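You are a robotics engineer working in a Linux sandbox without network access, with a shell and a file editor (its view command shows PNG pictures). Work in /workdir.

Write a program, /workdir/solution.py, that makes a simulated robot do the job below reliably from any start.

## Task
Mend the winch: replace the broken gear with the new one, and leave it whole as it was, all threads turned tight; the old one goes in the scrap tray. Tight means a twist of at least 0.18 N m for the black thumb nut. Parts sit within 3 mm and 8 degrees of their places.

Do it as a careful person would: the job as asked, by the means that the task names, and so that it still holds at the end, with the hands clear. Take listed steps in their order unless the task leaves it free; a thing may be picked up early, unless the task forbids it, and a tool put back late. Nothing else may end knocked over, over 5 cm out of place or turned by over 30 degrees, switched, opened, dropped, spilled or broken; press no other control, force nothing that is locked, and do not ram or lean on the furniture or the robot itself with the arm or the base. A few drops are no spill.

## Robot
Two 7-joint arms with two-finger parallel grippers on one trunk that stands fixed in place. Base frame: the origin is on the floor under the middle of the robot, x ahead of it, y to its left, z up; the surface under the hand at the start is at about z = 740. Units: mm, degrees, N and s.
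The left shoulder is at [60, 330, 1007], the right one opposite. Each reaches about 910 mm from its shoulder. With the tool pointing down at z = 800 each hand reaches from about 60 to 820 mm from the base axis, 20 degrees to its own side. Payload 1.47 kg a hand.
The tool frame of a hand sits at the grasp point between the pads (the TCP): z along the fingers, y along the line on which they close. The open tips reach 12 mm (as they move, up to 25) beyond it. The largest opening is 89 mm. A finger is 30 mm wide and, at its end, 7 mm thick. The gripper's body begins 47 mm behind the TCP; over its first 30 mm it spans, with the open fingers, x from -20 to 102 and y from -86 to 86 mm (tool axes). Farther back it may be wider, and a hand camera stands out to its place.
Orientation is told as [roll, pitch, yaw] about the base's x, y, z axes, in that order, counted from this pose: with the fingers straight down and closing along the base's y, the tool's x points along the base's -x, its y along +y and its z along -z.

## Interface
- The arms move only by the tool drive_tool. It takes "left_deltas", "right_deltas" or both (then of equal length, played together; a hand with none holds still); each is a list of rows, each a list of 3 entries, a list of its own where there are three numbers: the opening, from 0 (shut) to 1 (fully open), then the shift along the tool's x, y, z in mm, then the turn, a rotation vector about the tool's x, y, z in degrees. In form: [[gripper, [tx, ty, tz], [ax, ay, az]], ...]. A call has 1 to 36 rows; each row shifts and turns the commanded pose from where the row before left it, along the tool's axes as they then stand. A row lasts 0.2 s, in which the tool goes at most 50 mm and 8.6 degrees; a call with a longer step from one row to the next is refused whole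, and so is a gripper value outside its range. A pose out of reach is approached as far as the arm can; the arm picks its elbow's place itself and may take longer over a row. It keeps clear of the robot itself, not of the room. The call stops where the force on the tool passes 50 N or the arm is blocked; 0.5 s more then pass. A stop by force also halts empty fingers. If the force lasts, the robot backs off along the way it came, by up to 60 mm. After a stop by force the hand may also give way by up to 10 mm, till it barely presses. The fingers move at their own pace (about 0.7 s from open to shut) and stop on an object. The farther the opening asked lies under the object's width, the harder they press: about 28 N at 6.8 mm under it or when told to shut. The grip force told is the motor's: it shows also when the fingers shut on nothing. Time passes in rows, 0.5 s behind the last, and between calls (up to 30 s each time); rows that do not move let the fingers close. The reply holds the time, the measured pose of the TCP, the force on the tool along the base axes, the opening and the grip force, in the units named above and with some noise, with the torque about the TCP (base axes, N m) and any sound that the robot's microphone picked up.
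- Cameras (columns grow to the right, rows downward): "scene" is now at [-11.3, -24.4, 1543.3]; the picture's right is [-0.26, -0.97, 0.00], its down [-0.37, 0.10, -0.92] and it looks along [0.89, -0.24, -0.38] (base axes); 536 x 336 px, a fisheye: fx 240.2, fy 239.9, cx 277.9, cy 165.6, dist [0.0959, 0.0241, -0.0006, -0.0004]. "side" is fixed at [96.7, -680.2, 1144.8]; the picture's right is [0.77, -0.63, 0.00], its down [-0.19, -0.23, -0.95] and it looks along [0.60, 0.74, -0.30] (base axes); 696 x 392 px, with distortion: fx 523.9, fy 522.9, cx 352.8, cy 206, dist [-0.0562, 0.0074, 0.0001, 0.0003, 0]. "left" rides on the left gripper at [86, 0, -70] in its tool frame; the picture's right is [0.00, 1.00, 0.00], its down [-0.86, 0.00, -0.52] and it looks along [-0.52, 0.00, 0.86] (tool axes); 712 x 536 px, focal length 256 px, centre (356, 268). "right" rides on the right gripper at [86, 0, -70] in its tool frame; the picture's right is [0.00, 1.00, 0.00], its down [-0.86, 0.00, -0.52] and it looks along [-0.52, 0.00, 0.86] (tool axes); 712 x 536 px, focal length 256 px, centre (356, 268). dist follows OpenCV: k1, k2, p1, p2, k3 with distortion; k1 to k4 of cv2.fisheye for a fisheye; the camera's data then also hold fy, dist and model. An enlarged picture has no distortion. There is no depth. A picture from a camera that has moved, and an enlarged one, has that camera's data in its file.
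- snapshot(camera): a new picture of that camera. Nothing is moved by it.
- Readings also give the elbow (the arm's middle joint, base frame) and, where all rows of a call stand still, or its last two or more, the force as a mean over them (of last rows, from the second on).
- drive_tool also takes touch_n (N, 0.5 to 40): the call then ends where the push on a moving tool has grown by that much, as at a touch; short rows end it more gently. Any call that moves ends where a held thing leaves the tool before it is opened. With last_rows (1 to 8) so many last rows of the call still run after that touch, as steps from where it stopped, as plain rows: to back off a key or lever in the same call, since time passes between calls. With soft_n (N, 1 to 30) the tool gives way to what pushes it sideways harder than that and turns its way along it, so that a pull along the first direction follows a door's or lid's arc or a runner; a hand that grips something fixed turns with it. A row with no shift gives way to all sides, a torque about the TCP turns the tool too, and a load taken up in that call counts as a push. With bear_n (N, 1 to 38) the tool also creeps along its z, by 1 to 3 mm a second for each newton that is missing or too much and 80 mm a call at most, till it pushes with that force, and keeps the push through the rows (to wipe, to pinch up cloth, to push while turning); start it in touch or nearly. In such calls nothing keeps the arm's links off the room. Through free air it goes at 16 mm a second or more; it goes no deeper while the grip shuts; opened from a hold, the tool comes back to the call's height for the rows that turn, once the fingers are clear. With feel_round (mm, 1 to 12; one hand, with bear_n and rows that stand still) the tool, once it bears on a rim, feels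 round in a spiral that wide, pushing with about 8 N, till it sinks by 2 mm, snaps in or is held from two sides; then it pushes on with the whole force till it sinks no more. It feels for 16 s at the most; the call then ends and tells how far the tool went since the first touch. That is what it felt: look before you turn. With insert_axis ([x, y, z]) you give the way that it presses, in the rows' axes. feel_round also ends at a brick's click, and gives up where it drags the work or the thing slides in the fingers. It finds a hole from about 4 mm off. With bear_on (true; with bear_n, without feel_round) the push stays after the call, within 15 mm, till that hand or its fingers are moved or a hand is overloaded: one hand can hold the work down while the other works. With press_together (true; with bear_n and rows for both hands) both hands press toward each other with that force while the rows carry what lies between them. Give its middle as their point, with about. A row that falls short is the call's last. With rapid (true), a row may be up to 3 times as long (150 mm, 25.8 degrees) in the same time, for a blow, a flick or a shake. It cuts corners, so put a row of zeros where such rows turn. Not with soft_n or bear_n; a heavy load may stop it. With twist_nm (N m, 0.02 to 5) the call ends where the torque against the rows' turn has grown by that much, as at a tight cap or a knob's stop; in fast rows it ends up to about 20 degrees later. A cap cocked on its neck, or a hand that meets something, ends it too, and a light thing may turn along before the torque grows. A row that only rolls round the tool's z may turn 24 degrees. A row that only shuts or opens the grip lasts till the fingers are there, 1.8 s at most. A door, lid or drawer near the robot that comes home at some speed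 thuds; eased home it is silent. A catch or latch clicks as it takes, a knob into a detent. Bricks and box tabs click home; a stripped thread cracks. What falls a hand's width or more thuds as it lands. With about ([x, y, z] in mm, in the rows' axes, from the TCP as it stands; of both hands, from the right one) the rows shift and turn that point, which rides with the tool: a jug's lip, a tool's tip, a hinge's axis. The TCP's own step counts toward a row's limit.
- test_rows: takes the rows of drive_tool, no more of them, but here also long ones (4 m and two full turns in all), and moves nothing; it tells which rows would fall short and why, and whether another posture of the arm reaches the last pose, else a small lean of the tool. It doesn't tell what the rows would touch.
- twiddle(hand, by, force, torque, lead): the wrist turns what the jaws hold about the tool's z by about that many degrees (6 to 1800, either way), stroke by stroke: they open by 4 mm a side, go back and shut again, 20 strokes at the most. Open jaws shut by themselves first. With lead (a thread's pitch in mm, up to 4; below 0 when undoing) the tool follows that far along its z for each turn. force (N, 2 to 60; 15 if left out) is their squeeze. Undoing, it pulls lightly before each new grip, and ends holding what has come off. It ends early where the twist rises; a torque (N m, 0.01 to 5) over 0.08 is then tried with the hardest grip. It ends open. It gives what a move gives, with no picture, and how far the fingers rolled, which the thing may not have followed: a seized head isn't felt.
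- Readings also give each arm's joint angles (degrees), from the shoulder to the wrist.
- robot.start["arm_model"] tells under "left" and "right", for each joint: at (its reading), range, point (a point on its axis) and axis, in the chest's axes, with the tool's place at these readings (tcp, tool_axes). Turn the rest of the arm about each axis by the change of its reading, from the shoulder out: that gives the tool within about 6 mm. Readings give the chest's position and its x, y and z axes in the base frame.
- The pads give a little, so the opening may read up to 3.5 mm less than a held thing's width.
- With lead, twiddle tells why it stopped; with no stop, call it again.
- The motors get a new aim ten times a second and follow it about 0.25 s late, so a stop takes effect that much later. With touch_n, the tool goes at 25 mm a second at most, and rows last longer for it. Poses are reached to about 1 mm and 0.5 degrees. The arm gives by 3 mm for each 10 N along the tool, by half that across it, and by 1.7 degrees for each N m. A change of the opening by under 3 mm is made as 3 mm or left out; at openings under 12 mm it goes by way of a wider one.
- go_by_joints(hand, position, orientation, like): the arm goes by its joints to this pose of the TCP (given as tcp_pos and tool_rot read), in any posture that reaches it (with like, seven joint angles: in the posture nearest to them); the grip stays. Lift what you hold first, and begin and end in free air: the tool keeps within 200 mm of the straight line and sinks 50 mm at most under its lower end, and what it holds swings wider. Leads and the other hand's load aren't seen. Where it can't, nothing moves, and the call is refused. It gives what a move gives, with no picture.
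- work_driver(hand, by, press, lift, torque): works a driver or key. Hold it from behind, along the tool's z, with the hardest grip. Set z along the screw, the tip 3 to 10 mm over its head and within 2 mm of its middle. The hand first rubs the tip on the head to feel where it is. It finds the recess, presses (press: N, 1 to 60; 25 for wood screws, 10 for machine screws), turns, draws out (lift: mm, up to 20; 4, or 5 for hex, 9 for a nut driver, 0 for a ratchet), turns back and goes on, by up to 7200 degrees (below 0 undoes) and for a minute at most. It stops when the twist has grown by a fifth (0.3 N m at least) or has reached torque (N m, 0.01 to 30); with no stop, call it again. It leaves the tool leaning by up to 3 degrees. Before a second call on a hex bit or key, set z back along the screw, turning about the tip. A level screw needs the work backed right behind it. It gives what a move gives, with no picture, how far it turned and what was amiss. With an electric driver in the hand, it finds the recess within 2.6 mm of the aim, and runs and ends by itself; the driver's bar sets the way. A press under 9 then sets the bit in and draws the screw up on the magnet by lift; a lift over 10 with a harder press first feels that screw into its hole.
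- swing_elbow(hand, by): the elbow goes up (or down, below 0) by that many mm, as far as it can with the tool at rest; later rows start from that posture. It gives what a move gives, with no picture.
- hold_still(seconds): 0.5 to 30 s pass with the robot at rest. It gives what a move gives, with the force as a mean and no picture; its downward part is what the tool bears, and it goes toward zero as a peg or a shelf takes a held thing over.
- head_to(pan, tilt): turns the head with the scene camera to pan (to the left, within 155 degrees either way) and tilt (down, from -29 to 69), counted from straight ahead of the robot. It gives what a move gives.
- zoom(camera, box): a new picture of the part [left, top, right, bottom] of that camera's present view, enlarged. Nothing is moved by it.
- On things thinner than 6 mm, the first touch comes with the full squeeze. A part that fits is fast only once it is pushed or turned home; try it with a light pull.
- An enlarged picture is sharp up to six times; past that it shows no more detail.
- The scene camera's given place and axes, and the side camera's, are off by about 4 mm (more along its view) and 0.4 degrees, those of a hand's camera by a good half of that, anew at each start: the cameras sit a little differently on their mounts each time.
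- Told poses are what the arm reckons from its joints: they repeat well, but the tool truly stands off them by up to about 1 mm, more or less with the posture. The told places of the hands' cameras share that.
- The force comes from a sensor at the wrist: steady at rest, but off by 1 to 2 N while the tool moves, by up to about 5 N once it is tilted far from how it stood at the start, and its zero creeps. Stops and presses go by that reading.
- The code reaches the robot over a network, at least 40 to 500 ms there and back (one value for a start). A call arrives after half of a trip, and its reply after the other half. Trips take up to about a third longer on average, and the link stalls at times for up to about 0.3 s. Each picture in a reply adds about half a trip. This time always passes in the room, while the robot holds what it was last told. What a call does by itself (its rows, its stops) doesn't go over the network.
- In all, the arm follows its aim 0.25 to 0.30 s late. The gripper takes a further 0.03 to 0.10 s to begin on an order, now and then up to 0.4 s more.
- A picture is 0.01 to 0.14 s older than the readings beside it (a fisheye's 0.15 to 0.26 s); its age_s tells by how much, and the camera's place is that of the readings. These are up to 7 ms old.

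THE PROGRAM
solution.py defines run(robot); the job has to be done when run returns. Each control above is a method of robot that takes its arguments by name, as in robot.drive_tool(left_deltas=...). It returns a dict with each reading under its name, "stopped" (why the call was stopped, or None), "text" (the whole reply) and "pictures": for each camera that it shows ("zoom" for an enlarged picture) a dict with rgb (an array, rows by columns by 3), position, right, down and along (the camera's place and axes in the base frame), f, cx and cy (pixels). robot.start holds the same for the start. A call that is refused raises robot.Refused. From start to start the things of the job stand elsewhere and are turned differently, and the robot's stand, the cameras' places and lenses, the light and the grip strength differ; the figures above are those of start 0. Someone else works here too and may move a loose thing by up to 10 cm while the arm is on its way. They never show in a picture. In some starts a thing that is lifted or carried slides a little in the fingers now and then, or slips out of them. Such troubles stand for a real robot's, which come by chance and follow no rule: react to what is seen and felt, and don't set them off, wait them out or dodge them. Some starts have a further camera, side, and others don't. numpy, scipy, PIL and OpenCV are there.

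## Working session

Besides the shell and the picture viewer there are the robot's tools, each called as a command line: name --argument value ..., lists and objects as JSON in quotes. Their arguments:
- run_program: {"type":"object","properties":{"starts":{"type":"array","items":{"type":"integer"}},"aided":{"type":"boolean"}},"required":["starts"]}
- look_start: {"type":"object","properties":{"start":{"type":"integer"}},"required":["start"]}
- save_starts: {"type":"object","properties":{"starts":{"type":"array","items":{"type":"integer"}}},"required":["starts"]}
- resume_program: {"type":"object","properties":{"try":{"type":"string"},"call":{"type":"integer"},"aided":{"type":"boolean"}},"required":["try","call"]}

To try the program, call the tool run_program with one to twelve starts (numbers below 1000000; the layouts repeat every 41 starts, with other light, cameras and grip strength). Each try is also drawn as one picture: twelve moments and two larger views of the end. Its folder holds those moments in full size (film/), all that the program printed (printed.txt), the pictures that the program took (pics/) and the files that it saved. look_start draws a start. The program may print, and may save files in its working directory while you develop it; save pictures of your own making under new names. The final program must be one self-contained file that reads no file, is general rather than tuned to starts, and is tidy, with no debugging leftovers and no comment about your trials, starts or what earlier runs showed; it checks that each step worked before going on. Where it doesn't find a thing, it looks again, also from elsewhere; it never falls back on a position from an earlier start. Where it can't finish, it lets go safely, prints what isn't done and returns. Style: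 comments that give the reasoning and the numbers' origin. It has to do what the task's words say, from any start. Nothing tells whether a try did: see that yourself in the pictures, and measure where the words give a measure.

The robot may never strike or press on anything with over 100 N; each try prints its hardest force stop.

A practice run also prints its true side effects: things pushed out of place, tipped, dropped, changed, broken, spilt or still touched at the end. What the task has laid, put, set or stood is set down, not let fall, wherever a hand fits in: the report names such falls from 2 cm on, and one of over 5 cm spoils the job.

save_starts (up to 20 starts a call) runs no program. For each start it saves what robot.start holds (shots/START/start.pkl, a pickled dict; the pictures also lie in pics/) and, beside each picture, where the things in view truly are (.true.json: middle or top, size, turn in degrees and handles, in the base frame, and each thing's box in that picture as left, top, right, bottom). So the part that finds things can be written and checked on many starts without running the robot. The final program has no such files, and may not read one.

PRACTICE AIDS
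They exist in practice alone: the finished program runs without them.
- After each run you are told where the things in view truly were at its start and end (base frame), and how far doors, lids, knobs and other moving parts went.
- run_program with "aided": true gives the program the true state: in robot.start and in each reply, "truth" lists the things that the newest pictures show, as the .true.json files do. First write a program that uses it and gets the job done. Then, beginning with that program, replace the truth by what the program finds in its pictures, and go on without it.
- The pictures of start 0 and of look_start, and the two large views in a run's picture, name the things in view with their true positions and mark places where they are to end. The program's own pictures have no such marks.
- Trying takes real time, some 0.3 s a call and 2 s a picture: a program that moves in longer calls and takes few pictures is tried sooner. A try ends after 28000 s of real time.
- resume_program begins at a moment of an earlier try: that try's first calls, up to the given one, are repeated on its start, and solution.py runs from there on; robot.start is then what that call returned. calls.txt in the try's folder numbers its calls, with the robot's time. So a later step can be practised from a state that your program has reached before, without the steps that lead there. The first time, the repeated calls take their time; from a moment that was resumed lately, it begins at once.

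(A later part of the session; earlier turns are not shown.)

View /workdir/dev/m.png

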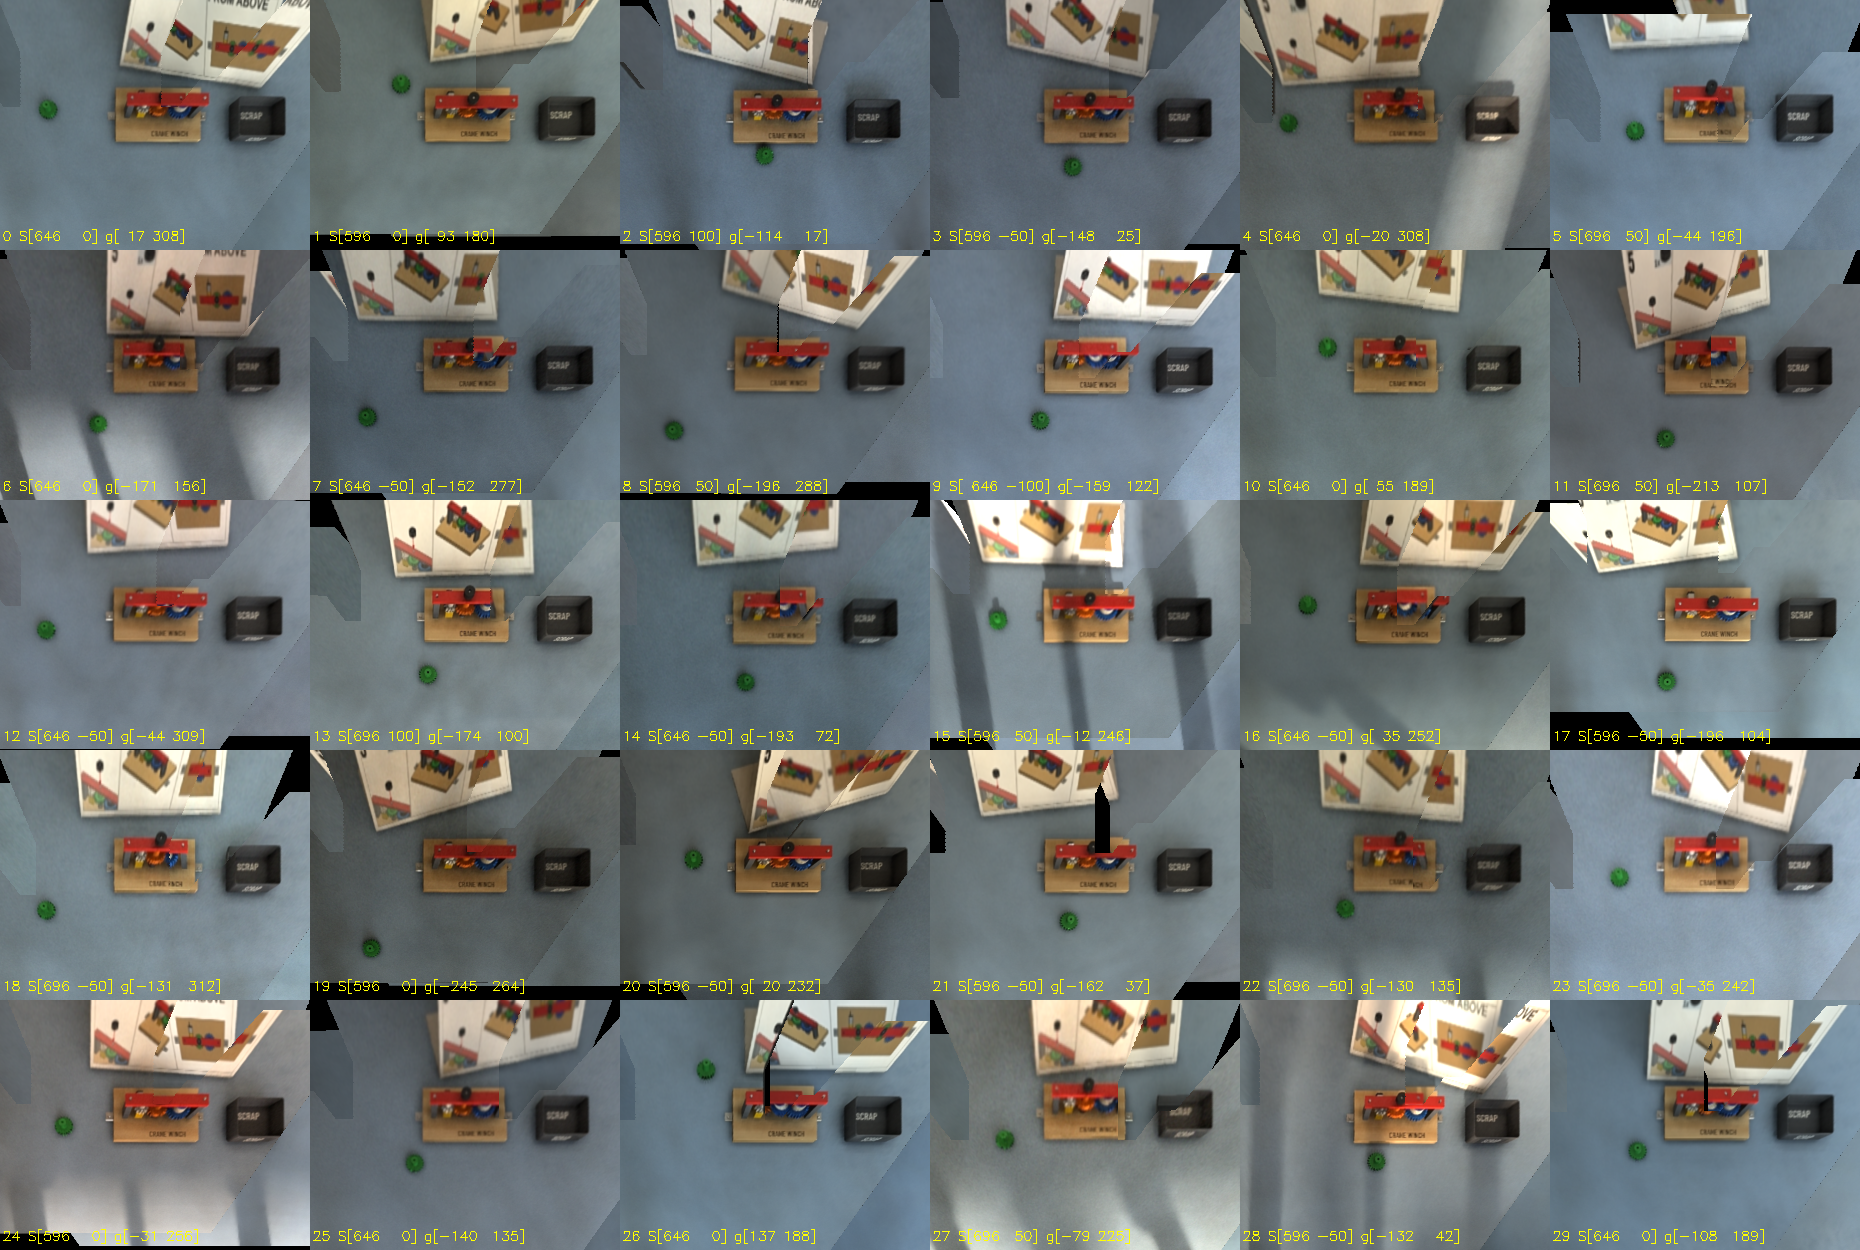

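```bash
cd /workdir; cat runs/010_start13/solution.py | tail -32; cut -c1-420 runs/010_start13/printed.txt | head -40; cat runs/008_start1/solution.py | tail -22;  cut -c1-460 runs/008_start1/printed.txt | head -24
```

```text
        return o
    def grip(s,mm):
        s.opening=mm; o=s.drive(s.still(1)); s.show('grip'); return o
    def show(s,tag,T=None):
        o=s.st['last']
        extra=[l for l in o['text'].split('\n') if not l.startswith(('left','right','chest','head','time_s','stops so'))]
        print(s.n[0],tag,o['time_s'],s.get('tcp_pos'),s.get('tool_rot'),'' if T is None else np.round(s.pose[:3,3]-T[:3,3],1),'F',s.get('ft_force'),'T',s.get('ft_torque'),'w',s.w,s.get('grip_force'),'q7',s.get('joint angles')[6],[e[:200].replace('the force on the tool changed by as much as was asked; the commanded pose now lies on the row\'s line, as far along as the tool got','TOUCH') for e in extra] or '')
    def bearing(s,p): return np.degrees(np.arctan2(*(np.asarray(p)-s.shoulder)[1::-1]))
    def reach(s,T):
        ax=T[:3,3]-247*T[:3,2]; d=ax-s.shoulder; along=d@T[:3,2]
        return np.hypot(np.sqrt(d@d-along**2)-76,along)
    def yaw_for(s,p): return s.bearing(p)+20*s.sign
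    def lean_for(s,*ps):
        for lean in range(0,40,2):
            if all(s.reach(tool(p,s.yaw_for(p),lean))<632 for p in ps): return lean
        return lean
def run(robot):
    st={'last':robot.hold_still(seconds=0.5)}
    L=Hand(robot,'left',st)
    log=open('log.txt','w')
    def see(): return [(t.get('centre'),t['yaw'],t.get('tilt')) for t in robot.snapshot(camera='left')['truth'] if t['name'] in('black thumb nut',)]
    def tw(by,tq_,**k):
        o=robot.twiddle(hand='left',by=by,lead=1.0*np.sign(by),torque=tq_,**k); st['last']=o
        print(by,tq_,L.get('tool_rot'),see(),[l for l in o['text'].split('\n') if not l.startswith(('left','right','chest','head','stops so'))],file=log)
    L.opening=0; L.drive(L.still(1)); L.aim=L.pose
    L.drive([[0,[0,0,0],[0,0,-20]]]*2); L.grip(36); L.drive([[36/89,[0,0,0],[0,0,20]]]*2)
    print(see(),file=log)
    tw(200,0.3)
    L.grip(0); L.drive([[0,[0,0,0],[0,0,-20]]]*4); L.grip(36); print(see(),file=log)
    for t in (0.05,0.1,0.15,0.2,0.25,0.3,0.35,0.4,0.5,0.7,1.0): tw(90,t)
    tw(200,2.0,force=60)
    log.close()
l grip 419.0 [696.4, 100.4, 827.9] [0.2, 0.4, 159.9]  F [-0.5, -0.3, 0.1] T [0.04, -0.08, 0.0] w 36.0 0.0 q7 22.9 
l grip 436.7 [696.8, 100.0, 827.9] [-0.2, -0.1, 29.6]  F [-0.8, 1.3, 1.6] T [0.03, 0.12, 0.08] w 24.0 28.0 q7 -105.3 
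l grip 440.0 [695.5, 100.6, 827.9] [0.2, 0.0, 110.2]  F [0.0, -0.2, 0.3] T [0.03, -0.02, -0.01] w 36.0 0.1 q7 -25.7 
    T0=L.pose
    for trial,(dx,dy) in enumerate([(0.5,0.3),(0.5,0.3),(-2.5,1.5),(-1,-1)]):
        H=pose([596+dx,dy,852],T0[:3,:3])
        L.move(H,step=5,tag='hover',touch_n=10)
        L.move(up(H,-46),step=2,touch_n=3,tag='down')
        if trial in(0,2):
            o=L.drive(L.still(4),bear_n=6,feel_round=4); L.aim=L.pose; L.show('feel')
        else:
            if L.pose[2,3]>840: continue
            rows=[];A=L.aim.copy()
            for k in range(1,25):
                r=min(1.0,k/8*1.0)*(1 if k<24 else 0)
                rows+=L.rows(pose(A[:3,3]+[r*np.cos(k*.785),r*np.sin(k*.785),0],A[:3,:3]))
            L.drive(rows,bear_n=4); L.aim=L.pose; L.show('circles')
        L.move(pose([*L.aim[:2,3],805],T0[:3,:3]),step=2,touch_n=3,tag='down'); see()
        if trial==3: break
        L.move(pose([*L.aim[:2,3],852],T0[:3,:3]),step=4,touch_n=10,tag='up')
    for k in range(8):
        rows=L.rows(L.aim@pose([0,0,0],turn([0,0,-3])),ang=1)
        L.drive(rows,bear_n=3); L.aim=L.pose; L.show('turn')
        if L.pose[2,3]<810: break
    see()
l hover 203.9 [596.3, 1.0, 852.2] [-0.1, -0.1, -11.4] [-0.2  0.7  0.2] F [0.0, 0.2, -0.1] T [-0.03, -0.01, 0.01] w 19.7 27.6 q7 -168.4 
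l down 205.6 [596.7, 0.6, 846.5] [-0.1, -0.1, -11.4] [ 0.2  0.3 40.5] F [0.0, 0.0, 0.5] T [-0.01, -0.02, 0.01] w 19.7 27.9 q7 -168.4 ['stopped in row 5 (left hand): TOUCH']
l feel 212.6 [595.6, 0.4, 814.7] [0.2, 0.0, -11.4]  F [-0.4, 0.3, 0.7] T [-0.04, -0.03, 0.01] w 19.7 27.8 q7 -168.2 ['the left tool went since the first touch: [-1.5, 0.0, -31.8]', 'stopped in row 4 (left hand): it sank and bears again, or is held from two sides; the commanded pose is now the measured one']
l down 213.7 [595.5, 0.3, 814.7] [0.1, 0.0, -11.4] [-0.1 -0.1  9.7] F [-0.2, 0.3, 0.6] T [-0.04, -0.05, 0.02] w 19.7 27.9 q7 -168.1 ['stopped in row 3 (left hand): TOUCH']
[('motor', [596.0, 41.0, 784.0], -89.0, 3), ('winch', [596.0, -55.0, 784.0], -90.0, 3), ('new g', [596.0, 0.0, 791.0], -46.0, 1)]
l up 216.6 [595.7, 0.1, 851.7] [0.1, 0.0, -11.3] [ 0.1 -0.3 -0.3] F [-0.1, 0.1, -0.3] T [-0.02, -0.02, 0.0] w 19.7 27.8 q7 -167.3 
l hover 217.4 [596.6, 0.2, 851.3] [0.1, 0.0, -11.4] [ 0.1 -0.1 -0.7] F [0.0, 0.1, -0.3] T [-0.02, -0.01, 0.01] w 19.7 27.7 q7 -167.3 
l down 219.1 [596.1, -0.4, 845.7] [0.1, 0.0, -11.4] [-0.4 -0.7 39.7] F [0.0, 0.1, -0.2] T [-0.03, 0.0, 0.03] w 19.7 27.8 q7 -167.2 ['stopped in row 5 (left hand): TOUCH']
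l hover 220.2 [593.9, 1.2, 852.5] [0.1, 0.0, -11.3] [ 0.4 -0.3  0.5] F [-0.2, 0.2, -0.4] T [-0.03, -0.04, 0.02] w 19.7 28.3 q7 -167.1 
l down 222.1 [594.7, 0.6, 845.1] [0.1, 0.0, -11.3] [ 1.2 -0.9 39.1] F [0.9, -0.4, -0.3] T [-0.07, -0.07, 0.0] w 19.7 28.1 q7 -167.1 ['stopped in row 6 (left hand): TOUCH']
l feel 227.6 [595.5, 0.7, 814.5] [0.2, 0.5, -11.4]  F [-0.2, 0.3, 1.5] T [-0.05, -0.05, 0.02] w 19.7 28.0 q7 -167.2 ['the left tool went since the first touch: [0.9, -0.3, -18.7]', 'stopped in row 4 (left hand): it sank and bears again, or is held from two sides; the commanded pose is now the measured one']
l down 228.9 [595.7, 0.5, 814.5] [0.2, 0.5, -11.4] [ 0.2 -0.2  9.5] F [-0.3, 0.3, 0.8] T [-0.05, -0.06, 0.02] w 19.7 28.0 q7 -167.2 ['stopped in row 3 (left hand): TOUCH']
[('motor', [596.0, 41.0, 784.0], -89.0, 3), ('winch', [596.0, -55.0, 784.0], -90.0, 3), ('new g', [596.0, 0.0, 791.0], -43.0, 1)]
l up 231.7 [595.8, 0.3, 851.4] [0.2, 0.5, -11.4] [ 0.3 -0.4 -0.6] F [-0.3, 0.2, 0.0] T [-0.02, -0.05, 0.0] w 19.7 28.3 q7 -166.4 
l hover 232.6 [595.8, -1.5, 851.7] [0.2, 0.5, -11.4] [ 0.8 -0.5 -0.3] F [-0.3, 0.0, -0.3] T [-0.01, -0.06, 0.01] w 19.7 28.5 q7 -166.2 
l down 234.3 [596.0, -1.8, 846.2] [0.2, 0.5, -11.4] [ 1.  -0.8 40.2] F [-0.1, 0.2, 0.8] T [-0.05, -0.02, 0.01] w 19.7 27.4 q7 -166.2 ['stopped in row 5 (left hand): TOUCH']
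l turn 235.7 [595.9, -2.2, 846.2] [-0.1, 0.2, -8.5]  F [-0.7, 0.3, 3.5] T [-0.07, -0.04, 0.01] w 19.7 27.6 q7 -163.6 
l turn 237.2 [595.4, -2.1, 846.2] [-0.1, 0.3, -5.4]  F [-0.3, 0.2, 2.8] T [-0.03, -0.04, 0.01] w 19.7 27.9 q7 -160.7 
l turn 238.6 [595.8, -1.4, 846.1] [-0.2, 0.2, -2.4]  F [-0.4, 0.2, 3.1] T [-0.07, -0.03, 0.02] w 19.7 27.8 q7 -158.0 
l turn 240.1 [595.5, -0.8, 842.6] [0.2, 0.4, 0.6]  F [-0.3, 2.0, 0.2] T [0.03, -0.01, 0.01] w 19.7 27.8 q7 -155.0 
l turn 241.5 [595.9, -1.1, 840.6] [0.2, 0.5, 3.6]  F [-0.8, 3.5, 1.0] T [0.02, -0.02, 0.02] w 19.7 27.7 q7 -152.3 
l turn 243.0 [595.8, -1.0, 838.4] [0.1, 0.6, 6.8]  F [-0.6, 3.7, 0.7] T [0.06, -0.01, 0.03] w 19.7 27.7 q7 -149.3 
l turn 244.2 [595.4, -1.1, 837.4] [0.2, 0.2, 9.5]  F [-0.4, 2.2, 1.8] T [-0.03, -0.04, 0.02] w 19.7 28.2 q7 -146.7 
l turn 245.6 [595.3, -1.0, 835.2] [-0.1, 0.3, 12.7]  F [-1.0, 2.3, 0.7] T [-0.04, -0.04, 0.01] w 19.7 28.1 q7 -143.9 
```

```bash
cd /workdir; cut -c1-215 runs/007_start0/printed.txt | sed -n '1,12p;22,36p;128,150p'
```

```text
r park 2.0 [379.5, -360.4, 979.0] [0.1, -0.1, 0.0] [-0.5 -0.4 -1. ] F [0.2, -0.5, -0.8] T [0.06, 0.03, -0.01] w 88.9 0.0 q7 -149.3 
l move 4.6 [615.9, -0.8, 900.9] [-0.2, 0.3, -9.2] [-0.1 -0.8  0.9] F [-0.3, 0.3, 0.4] T [-0.04, -0.05, 0.0] w 88.9 0.0 q7 -161.9 
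   SEE [] tcp [615.9, -0.8, 900.9]
l move 6.4 [645.9, -0.5, 859.8] [-0.3, 0.1, -9.3] [-0.1 -0.5 -0.2] F [0.3, 0.6, -0.1] T [-0.09, 0.04, -0.01] w 38.5 0.1 q7 -163.1 
l move 8.7 [646.3, -0.4, 828.8] [-0.3, 0.1, -9.3] [ 0.3 -0.4  0.1] F [0.0, 0.1, -0.1] T [-0.01, 0.01, 0.0] w 38.5 0.1 q7 -164.1 
l undo0 11.2 [645.3, 0.3, 829.3] [0.1, -0.1, 111.1]  F [-3.0, 2.5, 1.3] T [0.06, 0.1, -0.03] w 25.5 27.5 q7 -51.4 
l undo1 16.5 [645.4, -0.5, 830.0] [0.0, 0.1, 110.8]  F [1.1, 0.1, 0.2] T [0.0, 0.05, 0.01] w 26.0 27.6 q7 -51.5 
l undo2 21.2 [645.3, -0.3, 830.0] [0.1, 0.2, 110.8]  F [-5.3, 2.0, 2.0] T [-0.01, -0.08, -0.01] w 24.4 27.7 q7 -51.3 
l undo3 26.0 [645.3, -0.1, 830.8] [0.0, 0.1, 110.8]  F [-2.4, 1.2, 0.4] T [0.04, -0.06, 0.0] w 25.5 27.8 q7 -51.0 
l undo4 31.1 [645.5, -0.4, 830.6] [0.2, 0.0, 110.7]  F [-0.7, 0.3, 0.0] T [0.04, -0.11, 0.0] w 25.5 27.8 q7 -50.7 
l undo5 35.9 [645.6, -0.2, 830.9] [0.1, 0.1, 110.9]  F [-4.8, 2.3, 1.9] T [0.04, -0.09, -0.01] w 24.4 27.8 q7 -50.7 
l undo6 41.0 [645.4, 0.1, 830.9] [0.0, -0.1, 110.8]  F [-3.6, 2.3, 1.1] T [0.01, 0.0, -0.02] w 25.5 27.5 q7 -50.6 
l pull 86.8 [645.4, -0.1, 833.8] [0.2, -0.2, 111.1] [-0.6 -0.1 -5.2] F [-0.8, 0.5, 0.2] T [0.03, 0.02, 0.02] w 25.5 27.9 q7 -48.9 ['stopped in row 4 (left hand): the force on the tool changed by as much']
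l back 87.6 [645.3, 0.0, 833.8] [0.0, 0.0, 110.3] [-0.7  0.  -0.2] F [-2.1, 1.4, 0.0] T [0.0, 0.19, 0.02] w 25.5 27.8 q7 -49.6 
l undo16 92.3 [645.1, 0.5, 834.6] [0.0, -0.1, 110.7]  F [-6.4, 3.8, 2.0] T [-0.02, 0.09, 0.0] w 25.5 27.8 q7 -48.9 
l pull 93.9 [645.1, 0.5, 834.6] [0.1, 0.0, 110.6] [-0.9  0.5 -4.8] F [-4.4, 1.7, 1.8] T [0.04, 0.07, 0.01] w 25.5 27.8 q7 -48.9 ['stopped in row 5 (left hand): the force on the tool changed by as much']
l back 94.7 [645.1, 0.5, 834.6] [0.1, -0.2, 110.4] [-0.9  0.5  0.2] F [-8.4, 4.9, 2.5] T [0.01, 0.15, 0.01] w 25.5 27.7 q7 -49.0 
l undo17 99.8 [645.2, 1.1, 834.3] [0.1, -0.3, 110.6]  F [-7.4, 5.6, 2.8] T [0.05, 0.15, -0.02] w 24.4 27.7 q7 -48.6 
l pull 101.6 [645.2, 1.1, 834.3] [-0.1, -0.2, 110.6] [-0.8  1.1 -5.4] F [-5.5, 4.1, 3.4] T [0.07, 0.15, -0.02] w 24.4 27.4 q7 -48.6 ['stopped in row 5 (left hand): the force on the tool changed by as much']
l back 102.5 [645.3, 1.2, 834.3] [0.3, -0.2, 110.5] [-0.7  1.2 -0.4] F [-9.4, 6.8, 2.3] T [0.09, 0.2, -0.03] w 24.4 27.3 q7 -48.8 
l undo18 107.6 [645.9, -0.5, 835.3] [0.2, 0.1, 110.2]  F [-7.0, 5.7, 2.9] T [0.06, 0.14, 0.0] w 24.4 27.9 q7 -49.0 
l pull 109.3 [645.9, -0.5, 835.3] [0.3, -0.1, 110.3] [-0.1 -0.5 -4.7] F [-2.2, 2.5, 1.1] T [-0.01, 0.09, -0.01] w 24.4 27.5 q7 -48.9 ['stopped in row 5 (left hand): the force on the tool changed by as much']
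l back 110.1 [645.7, -0.5, 835.4] [-0.2, 0.0, 110.3] [-0.3 -0.5  0.4] F [-7.3, 4.4, 3.4] T [0.09, 0.23, -0.01] w 24.4 27.8 q7 -48.8 
l undo19 115.2 [644.9, 2.1, 834.8] [0.2, -0.3, 110.8]  F [-11.0, 8.0, 4.7] T [0.2, 0.28, -0.02] w 25.5 28.1 q7 -47.8 
l pull 116.7 [644.8, 2.0, 834.9] [0.3, -0.3, 110.9] [-1.2  2.  -5.5] F [-0.6, 0.8, 0.2] T [-0.02, 0.0, 0.0] w 25.5 28.3 q7 -47.6 ['stopped in row 4 (left hand): the force on the tool changed by as much']
l back 117.5 [644.8, 2.0, 834.9] [0.1, -0.4, 110.5] [-1.2  2.  -0.5] F [-5.2, 4.7, 2.3] T [0.06, 0.11, -0.01] w 25.5 27.9 q7 -47.9 
l undo20 122.7 [645.6, -0.1, 835.9] [0.1, 0.1, 110.5]  F [-0.8, 0.3, 0.5] T [-0.05, -0.01, -0.01] w 25.5 28.2 q7 -47.2 
   SEE [('black thumb nut', [386.0, 1.0, 822.0], 132.0, 0)] tcp [386.1, 0.6, 846.3]
l move 267.2 [645.7, 0.2, 846.8] [-0.4, -0.1, 110.4] [-0.3  0.2  0.1] F [-0.2, 0.1, 0.2] T [-0.01, -0.02, 0.0] w 24.0 28.3 q7 -49.6 
   SEE [('black thumb nut', [647.0, 0.0, 822.0], -92.0, 0)] tcp [645.7, 0.2, 846.8]
l insert 269.3 [646.3, -0.2, 843.2] [-0.4, -0.2, 110.3] [ 0.3 -0.2 11.5] F [-0.1, 0.3, 0.7] T [-0.04, 0.05, 0.0] w 24.0 28.0 q7 -49.6 ['stopped in row 5 (left hand): the force on the tool changed by as much']
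   SEE [('black thumb nut', [647.0, 0.0, 818.0], -92.0, 0)] tcp [646.3, -0.2, 843.2]
l press 270.4 [646.3, -0.3, 843.2] [-0.4, -0.1, 110.3] [ 0.  -0.1  1. ] F [-0.6, 0.6, 2.1] T [-0.06, 0.05, 0.0] w 24.0 28.2 q7 -49.6 
l do0 273.1 [646.4, -0.2, 841.9] [0.2, -0.1, -9.3]  F [0.0, -0.1, 0.5] T [-0.02, -0.01, 0.0] w 24.0 27.9 q7 -160.7 
   SEE [('black thumb nut', [646.0, 0.0, 814.0], 148.0, 0)] tcp [646.3, -0.1, 842.3]
l do1 278.7 [645.7, -0.6, 842.1] [0.1, -0.2, -9.6]  F [-1.1, -2.5, 0.5] T [-0.04, -0.02, -0.02] w 25.5 27.9 q7 -161.0 
l do2 283.8 [645.7, -0.7, 841.6] [0.1, 0.0, -9.9]  F [-3.5, -1.1, 0.5] T [-0.04, 0.04, 0.01] w 25.5 28.0 q7 -160.9 
l do3 290.0 [645.6, -0.4, 841.3] [0.0, -0.1, -9.7]  F [-0.8, -2.5, 0.4] T [-0.01, -0.02, -0.01] w 24.0 27.6 q7 -161.1 
   SEE [('black thumb nut', [646.0, 0.0, 813.0], 148.0, 0)] tcp [646.6, 0.2, 841.2]
l do4 295.4 [645.5, -0.6, 840.7] [0.0, -0.1, -9.6]  F [-1.1, -2.2, 0.4] T [-0.01, -0.05, 0.03] w 25.5 28.0 q7 -160.8 
l do5 300.9 [645.8, -0.5, 840.9] [-0.1, 0.3, -9.3]  F [-2.8, -0.6, 0.9] T [-0.12, 0.03, 0.01] w 25.5 27.5 q7 -160.7 
l do6 306.3 [645.5, -0.6, 840.2] [0.0, 0.0, -9.7]  F [-3.6, -0.4, 0.7] T [0.0, 0.01, 0.03] w 24.0 28.4 q7 -160.9 
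l do7 311.4 [645.8, -0.5, 840.2] [0.0, -0.3, -9.6]  F [-0.5, -1.9, 0.3] T [-0.24, 0.03, -0.02] w 25.5 28.0 q7 -160.8 
l do8 316.6 [645.6, -0.5, 839.6] [0.0, -0.1, -9.7]  F [-0.4, -2.5, 0.3] T [-0.02, 0.01, -0.01] w 25.5 27.7 q7 -161.0 
l do9 321.7 [645.8, -0.5, 839.6] [0.1, -0.2, -9.7]  F [-0.4, -2.0, 0.3] T [-0.23, 0.08, -0.03] w 24.0 28.6 q7 -160.8 
l do10 326.9 [645.9, -0.4, 838.6] [0.1, -0.1, -9.7]  F [-0.2, -2.4, 0.1] T [-0.06, 0.02, -0.03] w 25.5 28.7 q7 -161.1 
l do11 332.1 [645.7, -0.6, 838.8] [0.0, 0.0, -9.5]  F [-1.1, -2.1, 0.1] T [-0.2, 0.0, -0.04] w 25.5 28.0 q7 -161.0 
l do12 338.1 [645.9, -0.6, 838.3] [0.0, -0.1, -9.3]  F [-0.6, -2.6, 0.0] T [0.0, -0.02, -0.03] w 24.0 27.9 q7 -161.3 
l do13 343.2 [645.7, -0.9, 838.5] [0.0, -0.2, -9.7]  F [-0.3, -2.3, 0.0] T [-0.01, 0.0, -0.02] w 25.5 28.1 q7 -161.2 
l do14 348.4 [645.5, -0.5, 837.8] [0.0, -0.1, -9.5]  F [-0.6, -2.6, 0.4] T [0.07, 0.02, 0.02] w 25.5 28.2 q7 -160.7 
```

```bash
cd /workdir; cut -c1-520 runs/010_start13/log.txt; cut -c1-330 runs/009_start13/printed.txt | head -12; tail -12 runs/009_start13/solution.py
```

```text
[([696.0, 100.0, 809.0], -45.0, 0)]
200 0.3 [-0.2, -0.1, 29.6] [([696.0, 100.0, 808.0], -128.0, 0)] ['time_s: 435.0', 'fingers rolled: 81.0', 'strokes: 3', 'stopped: the twist at the wrist rose to the torque asked for']
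[([696.0, 100.0, 809.0], -48.0, 0)]
90 0.05 [0.0, 0.0, 97.0] [([696.0, 100.0, 808.0], -87.0, 0)] ['time_s: 455.1', 'fingers rolled: 34.0', 'strokes: 2', 'stopped: the twist at the wrist rose to the torque asked for']
90 0.1 [0.1, -0.1, 86.5] [([696.0, 100.0, 808.0], -99.0, 0)] ['time_s: 467.4', 'fingers rolled: 1.0', 'strokes: 2', 'stopped: the twist at the wrist rose to the torque asked for']
90 0.15 [0.0, -0.1, 77.5] [([696.0, 100.0, 808.0], -111.0, 0)] ['time_s: 480.0', 'fingers rolled: 1.0', 'strokes: 2', 'stopped: the twist at the wrist rose to the torque asked for']
90 0.2 [0.0, -0.1, 72.6] [([696.0, 100.0, 808.0], -121.0, 0)] ['time_s: 492.7', 'fingers rolled: 1.0', 'strokes: 2', 'stopped: the twist at the wrist rose to the torque asked for']
90 0.25 [0.0, 0.0, 68.6] [([696.0, 100.0, 808.0], -121.0, 0)] ['time_s: 504.6', 'fingers rolled: 1.0', 'strokes: 2', 'stopped: the twist at the wrist rose to the torque asked for']
90 0.3 [0.0, 0.2, 34.3] [([696.0, 100.0, 808.0], -124.0, 0)] ['time_s: 519.0', 'fingers rolled: 35.0', 'strokes: 2', 'stopped: the twist at the wrist rose to the torque asked for']
90 0.35 [-0.1, 0.2, 33.1] [([696.0, 100.0, 808.0], -125.0, 0)] ['time_s: 531.3', 'fingers rolled: 1.0', 'strokes: 2', 'stopped: the twist at the wrist rose to the torque asked for']
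90 0.4 [-0.2, 0.0, 21.7] [([696.0, 100.0, 808.0], -132.0, 0)] ['time_s: 560.2', 'fingers rolled: 53.0', 'strokes: 4', 'stopped: the twist at the wrist rose to the torque asked for']
90 0.5 [-0.1, 0.1, -8.0] [([696.0, 100.0, 808.0], -133.0, 0)] ['time_s: 574.9', 'fingers rolled: 90.0', 'strokes: 2']
90 0.7 [-0.2, 0.3, 22.0] [([696.0, 100.0, 808.0], -134.0, 0)] ['time_s: 597.1', 'fingers rolled: 90.0', 'strokes: 2']
90 1.0 [0.0, 0.5, -8.1] [([696.0, 100.0, 808.0], -135.0, 0)] ['time_s: 611.3', 'fingers rolled: 90.0', 'strokes: 2']
200 2.0 [0.0, -0.3, 151.4] [([696.0, 100.0, 808.0], -137.0, 0)] ['time_s: 639.9', 'fingers rolled: 200.0', 'strokes: 3']
l grip 571.4 [696.3, 100.4, 828.5] [-0.2, -0.1, 10.1]  F [0.2, -0.3, 0.5] T [0.04, 0.02, 0.02] w 35.5 0.0 q7 -124.4 
            st['last']=robot.hold_still(seconds=0.5); v.append(L.get('ft_torque')[2])
        return v
    L.opening=0; L.drive(L.still(1)); L.aim=L.pose
    print(L.get('tool_rot'),L.w,see(),file=log)
    for k in range(22):
        o=L.drive([[0,[0,0,0],[0,0,2.5]]]*2)
        print(L.get('tool_rot')[2],L.get('ft_torque')[2],tq(),L.get('ft_force'),L.w,see(),[l for l in o['text'].split('\n') if not l.startswith(('left','right','chest','head','time_s','stops so'))],file=log)
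    L.grip(36)
    for tq_ in (0.3,0.5):
        o=robot.twiddle(hand='left',by=60,lead=1.0,torque=tq_); st['last']=o
        print(tq_,L.get('tool_rot'),see(),[l for l in o['text'].split('\n') if not l.startswith(('left','right','chest','head','stops so'))],file=log)
    log.close()
```

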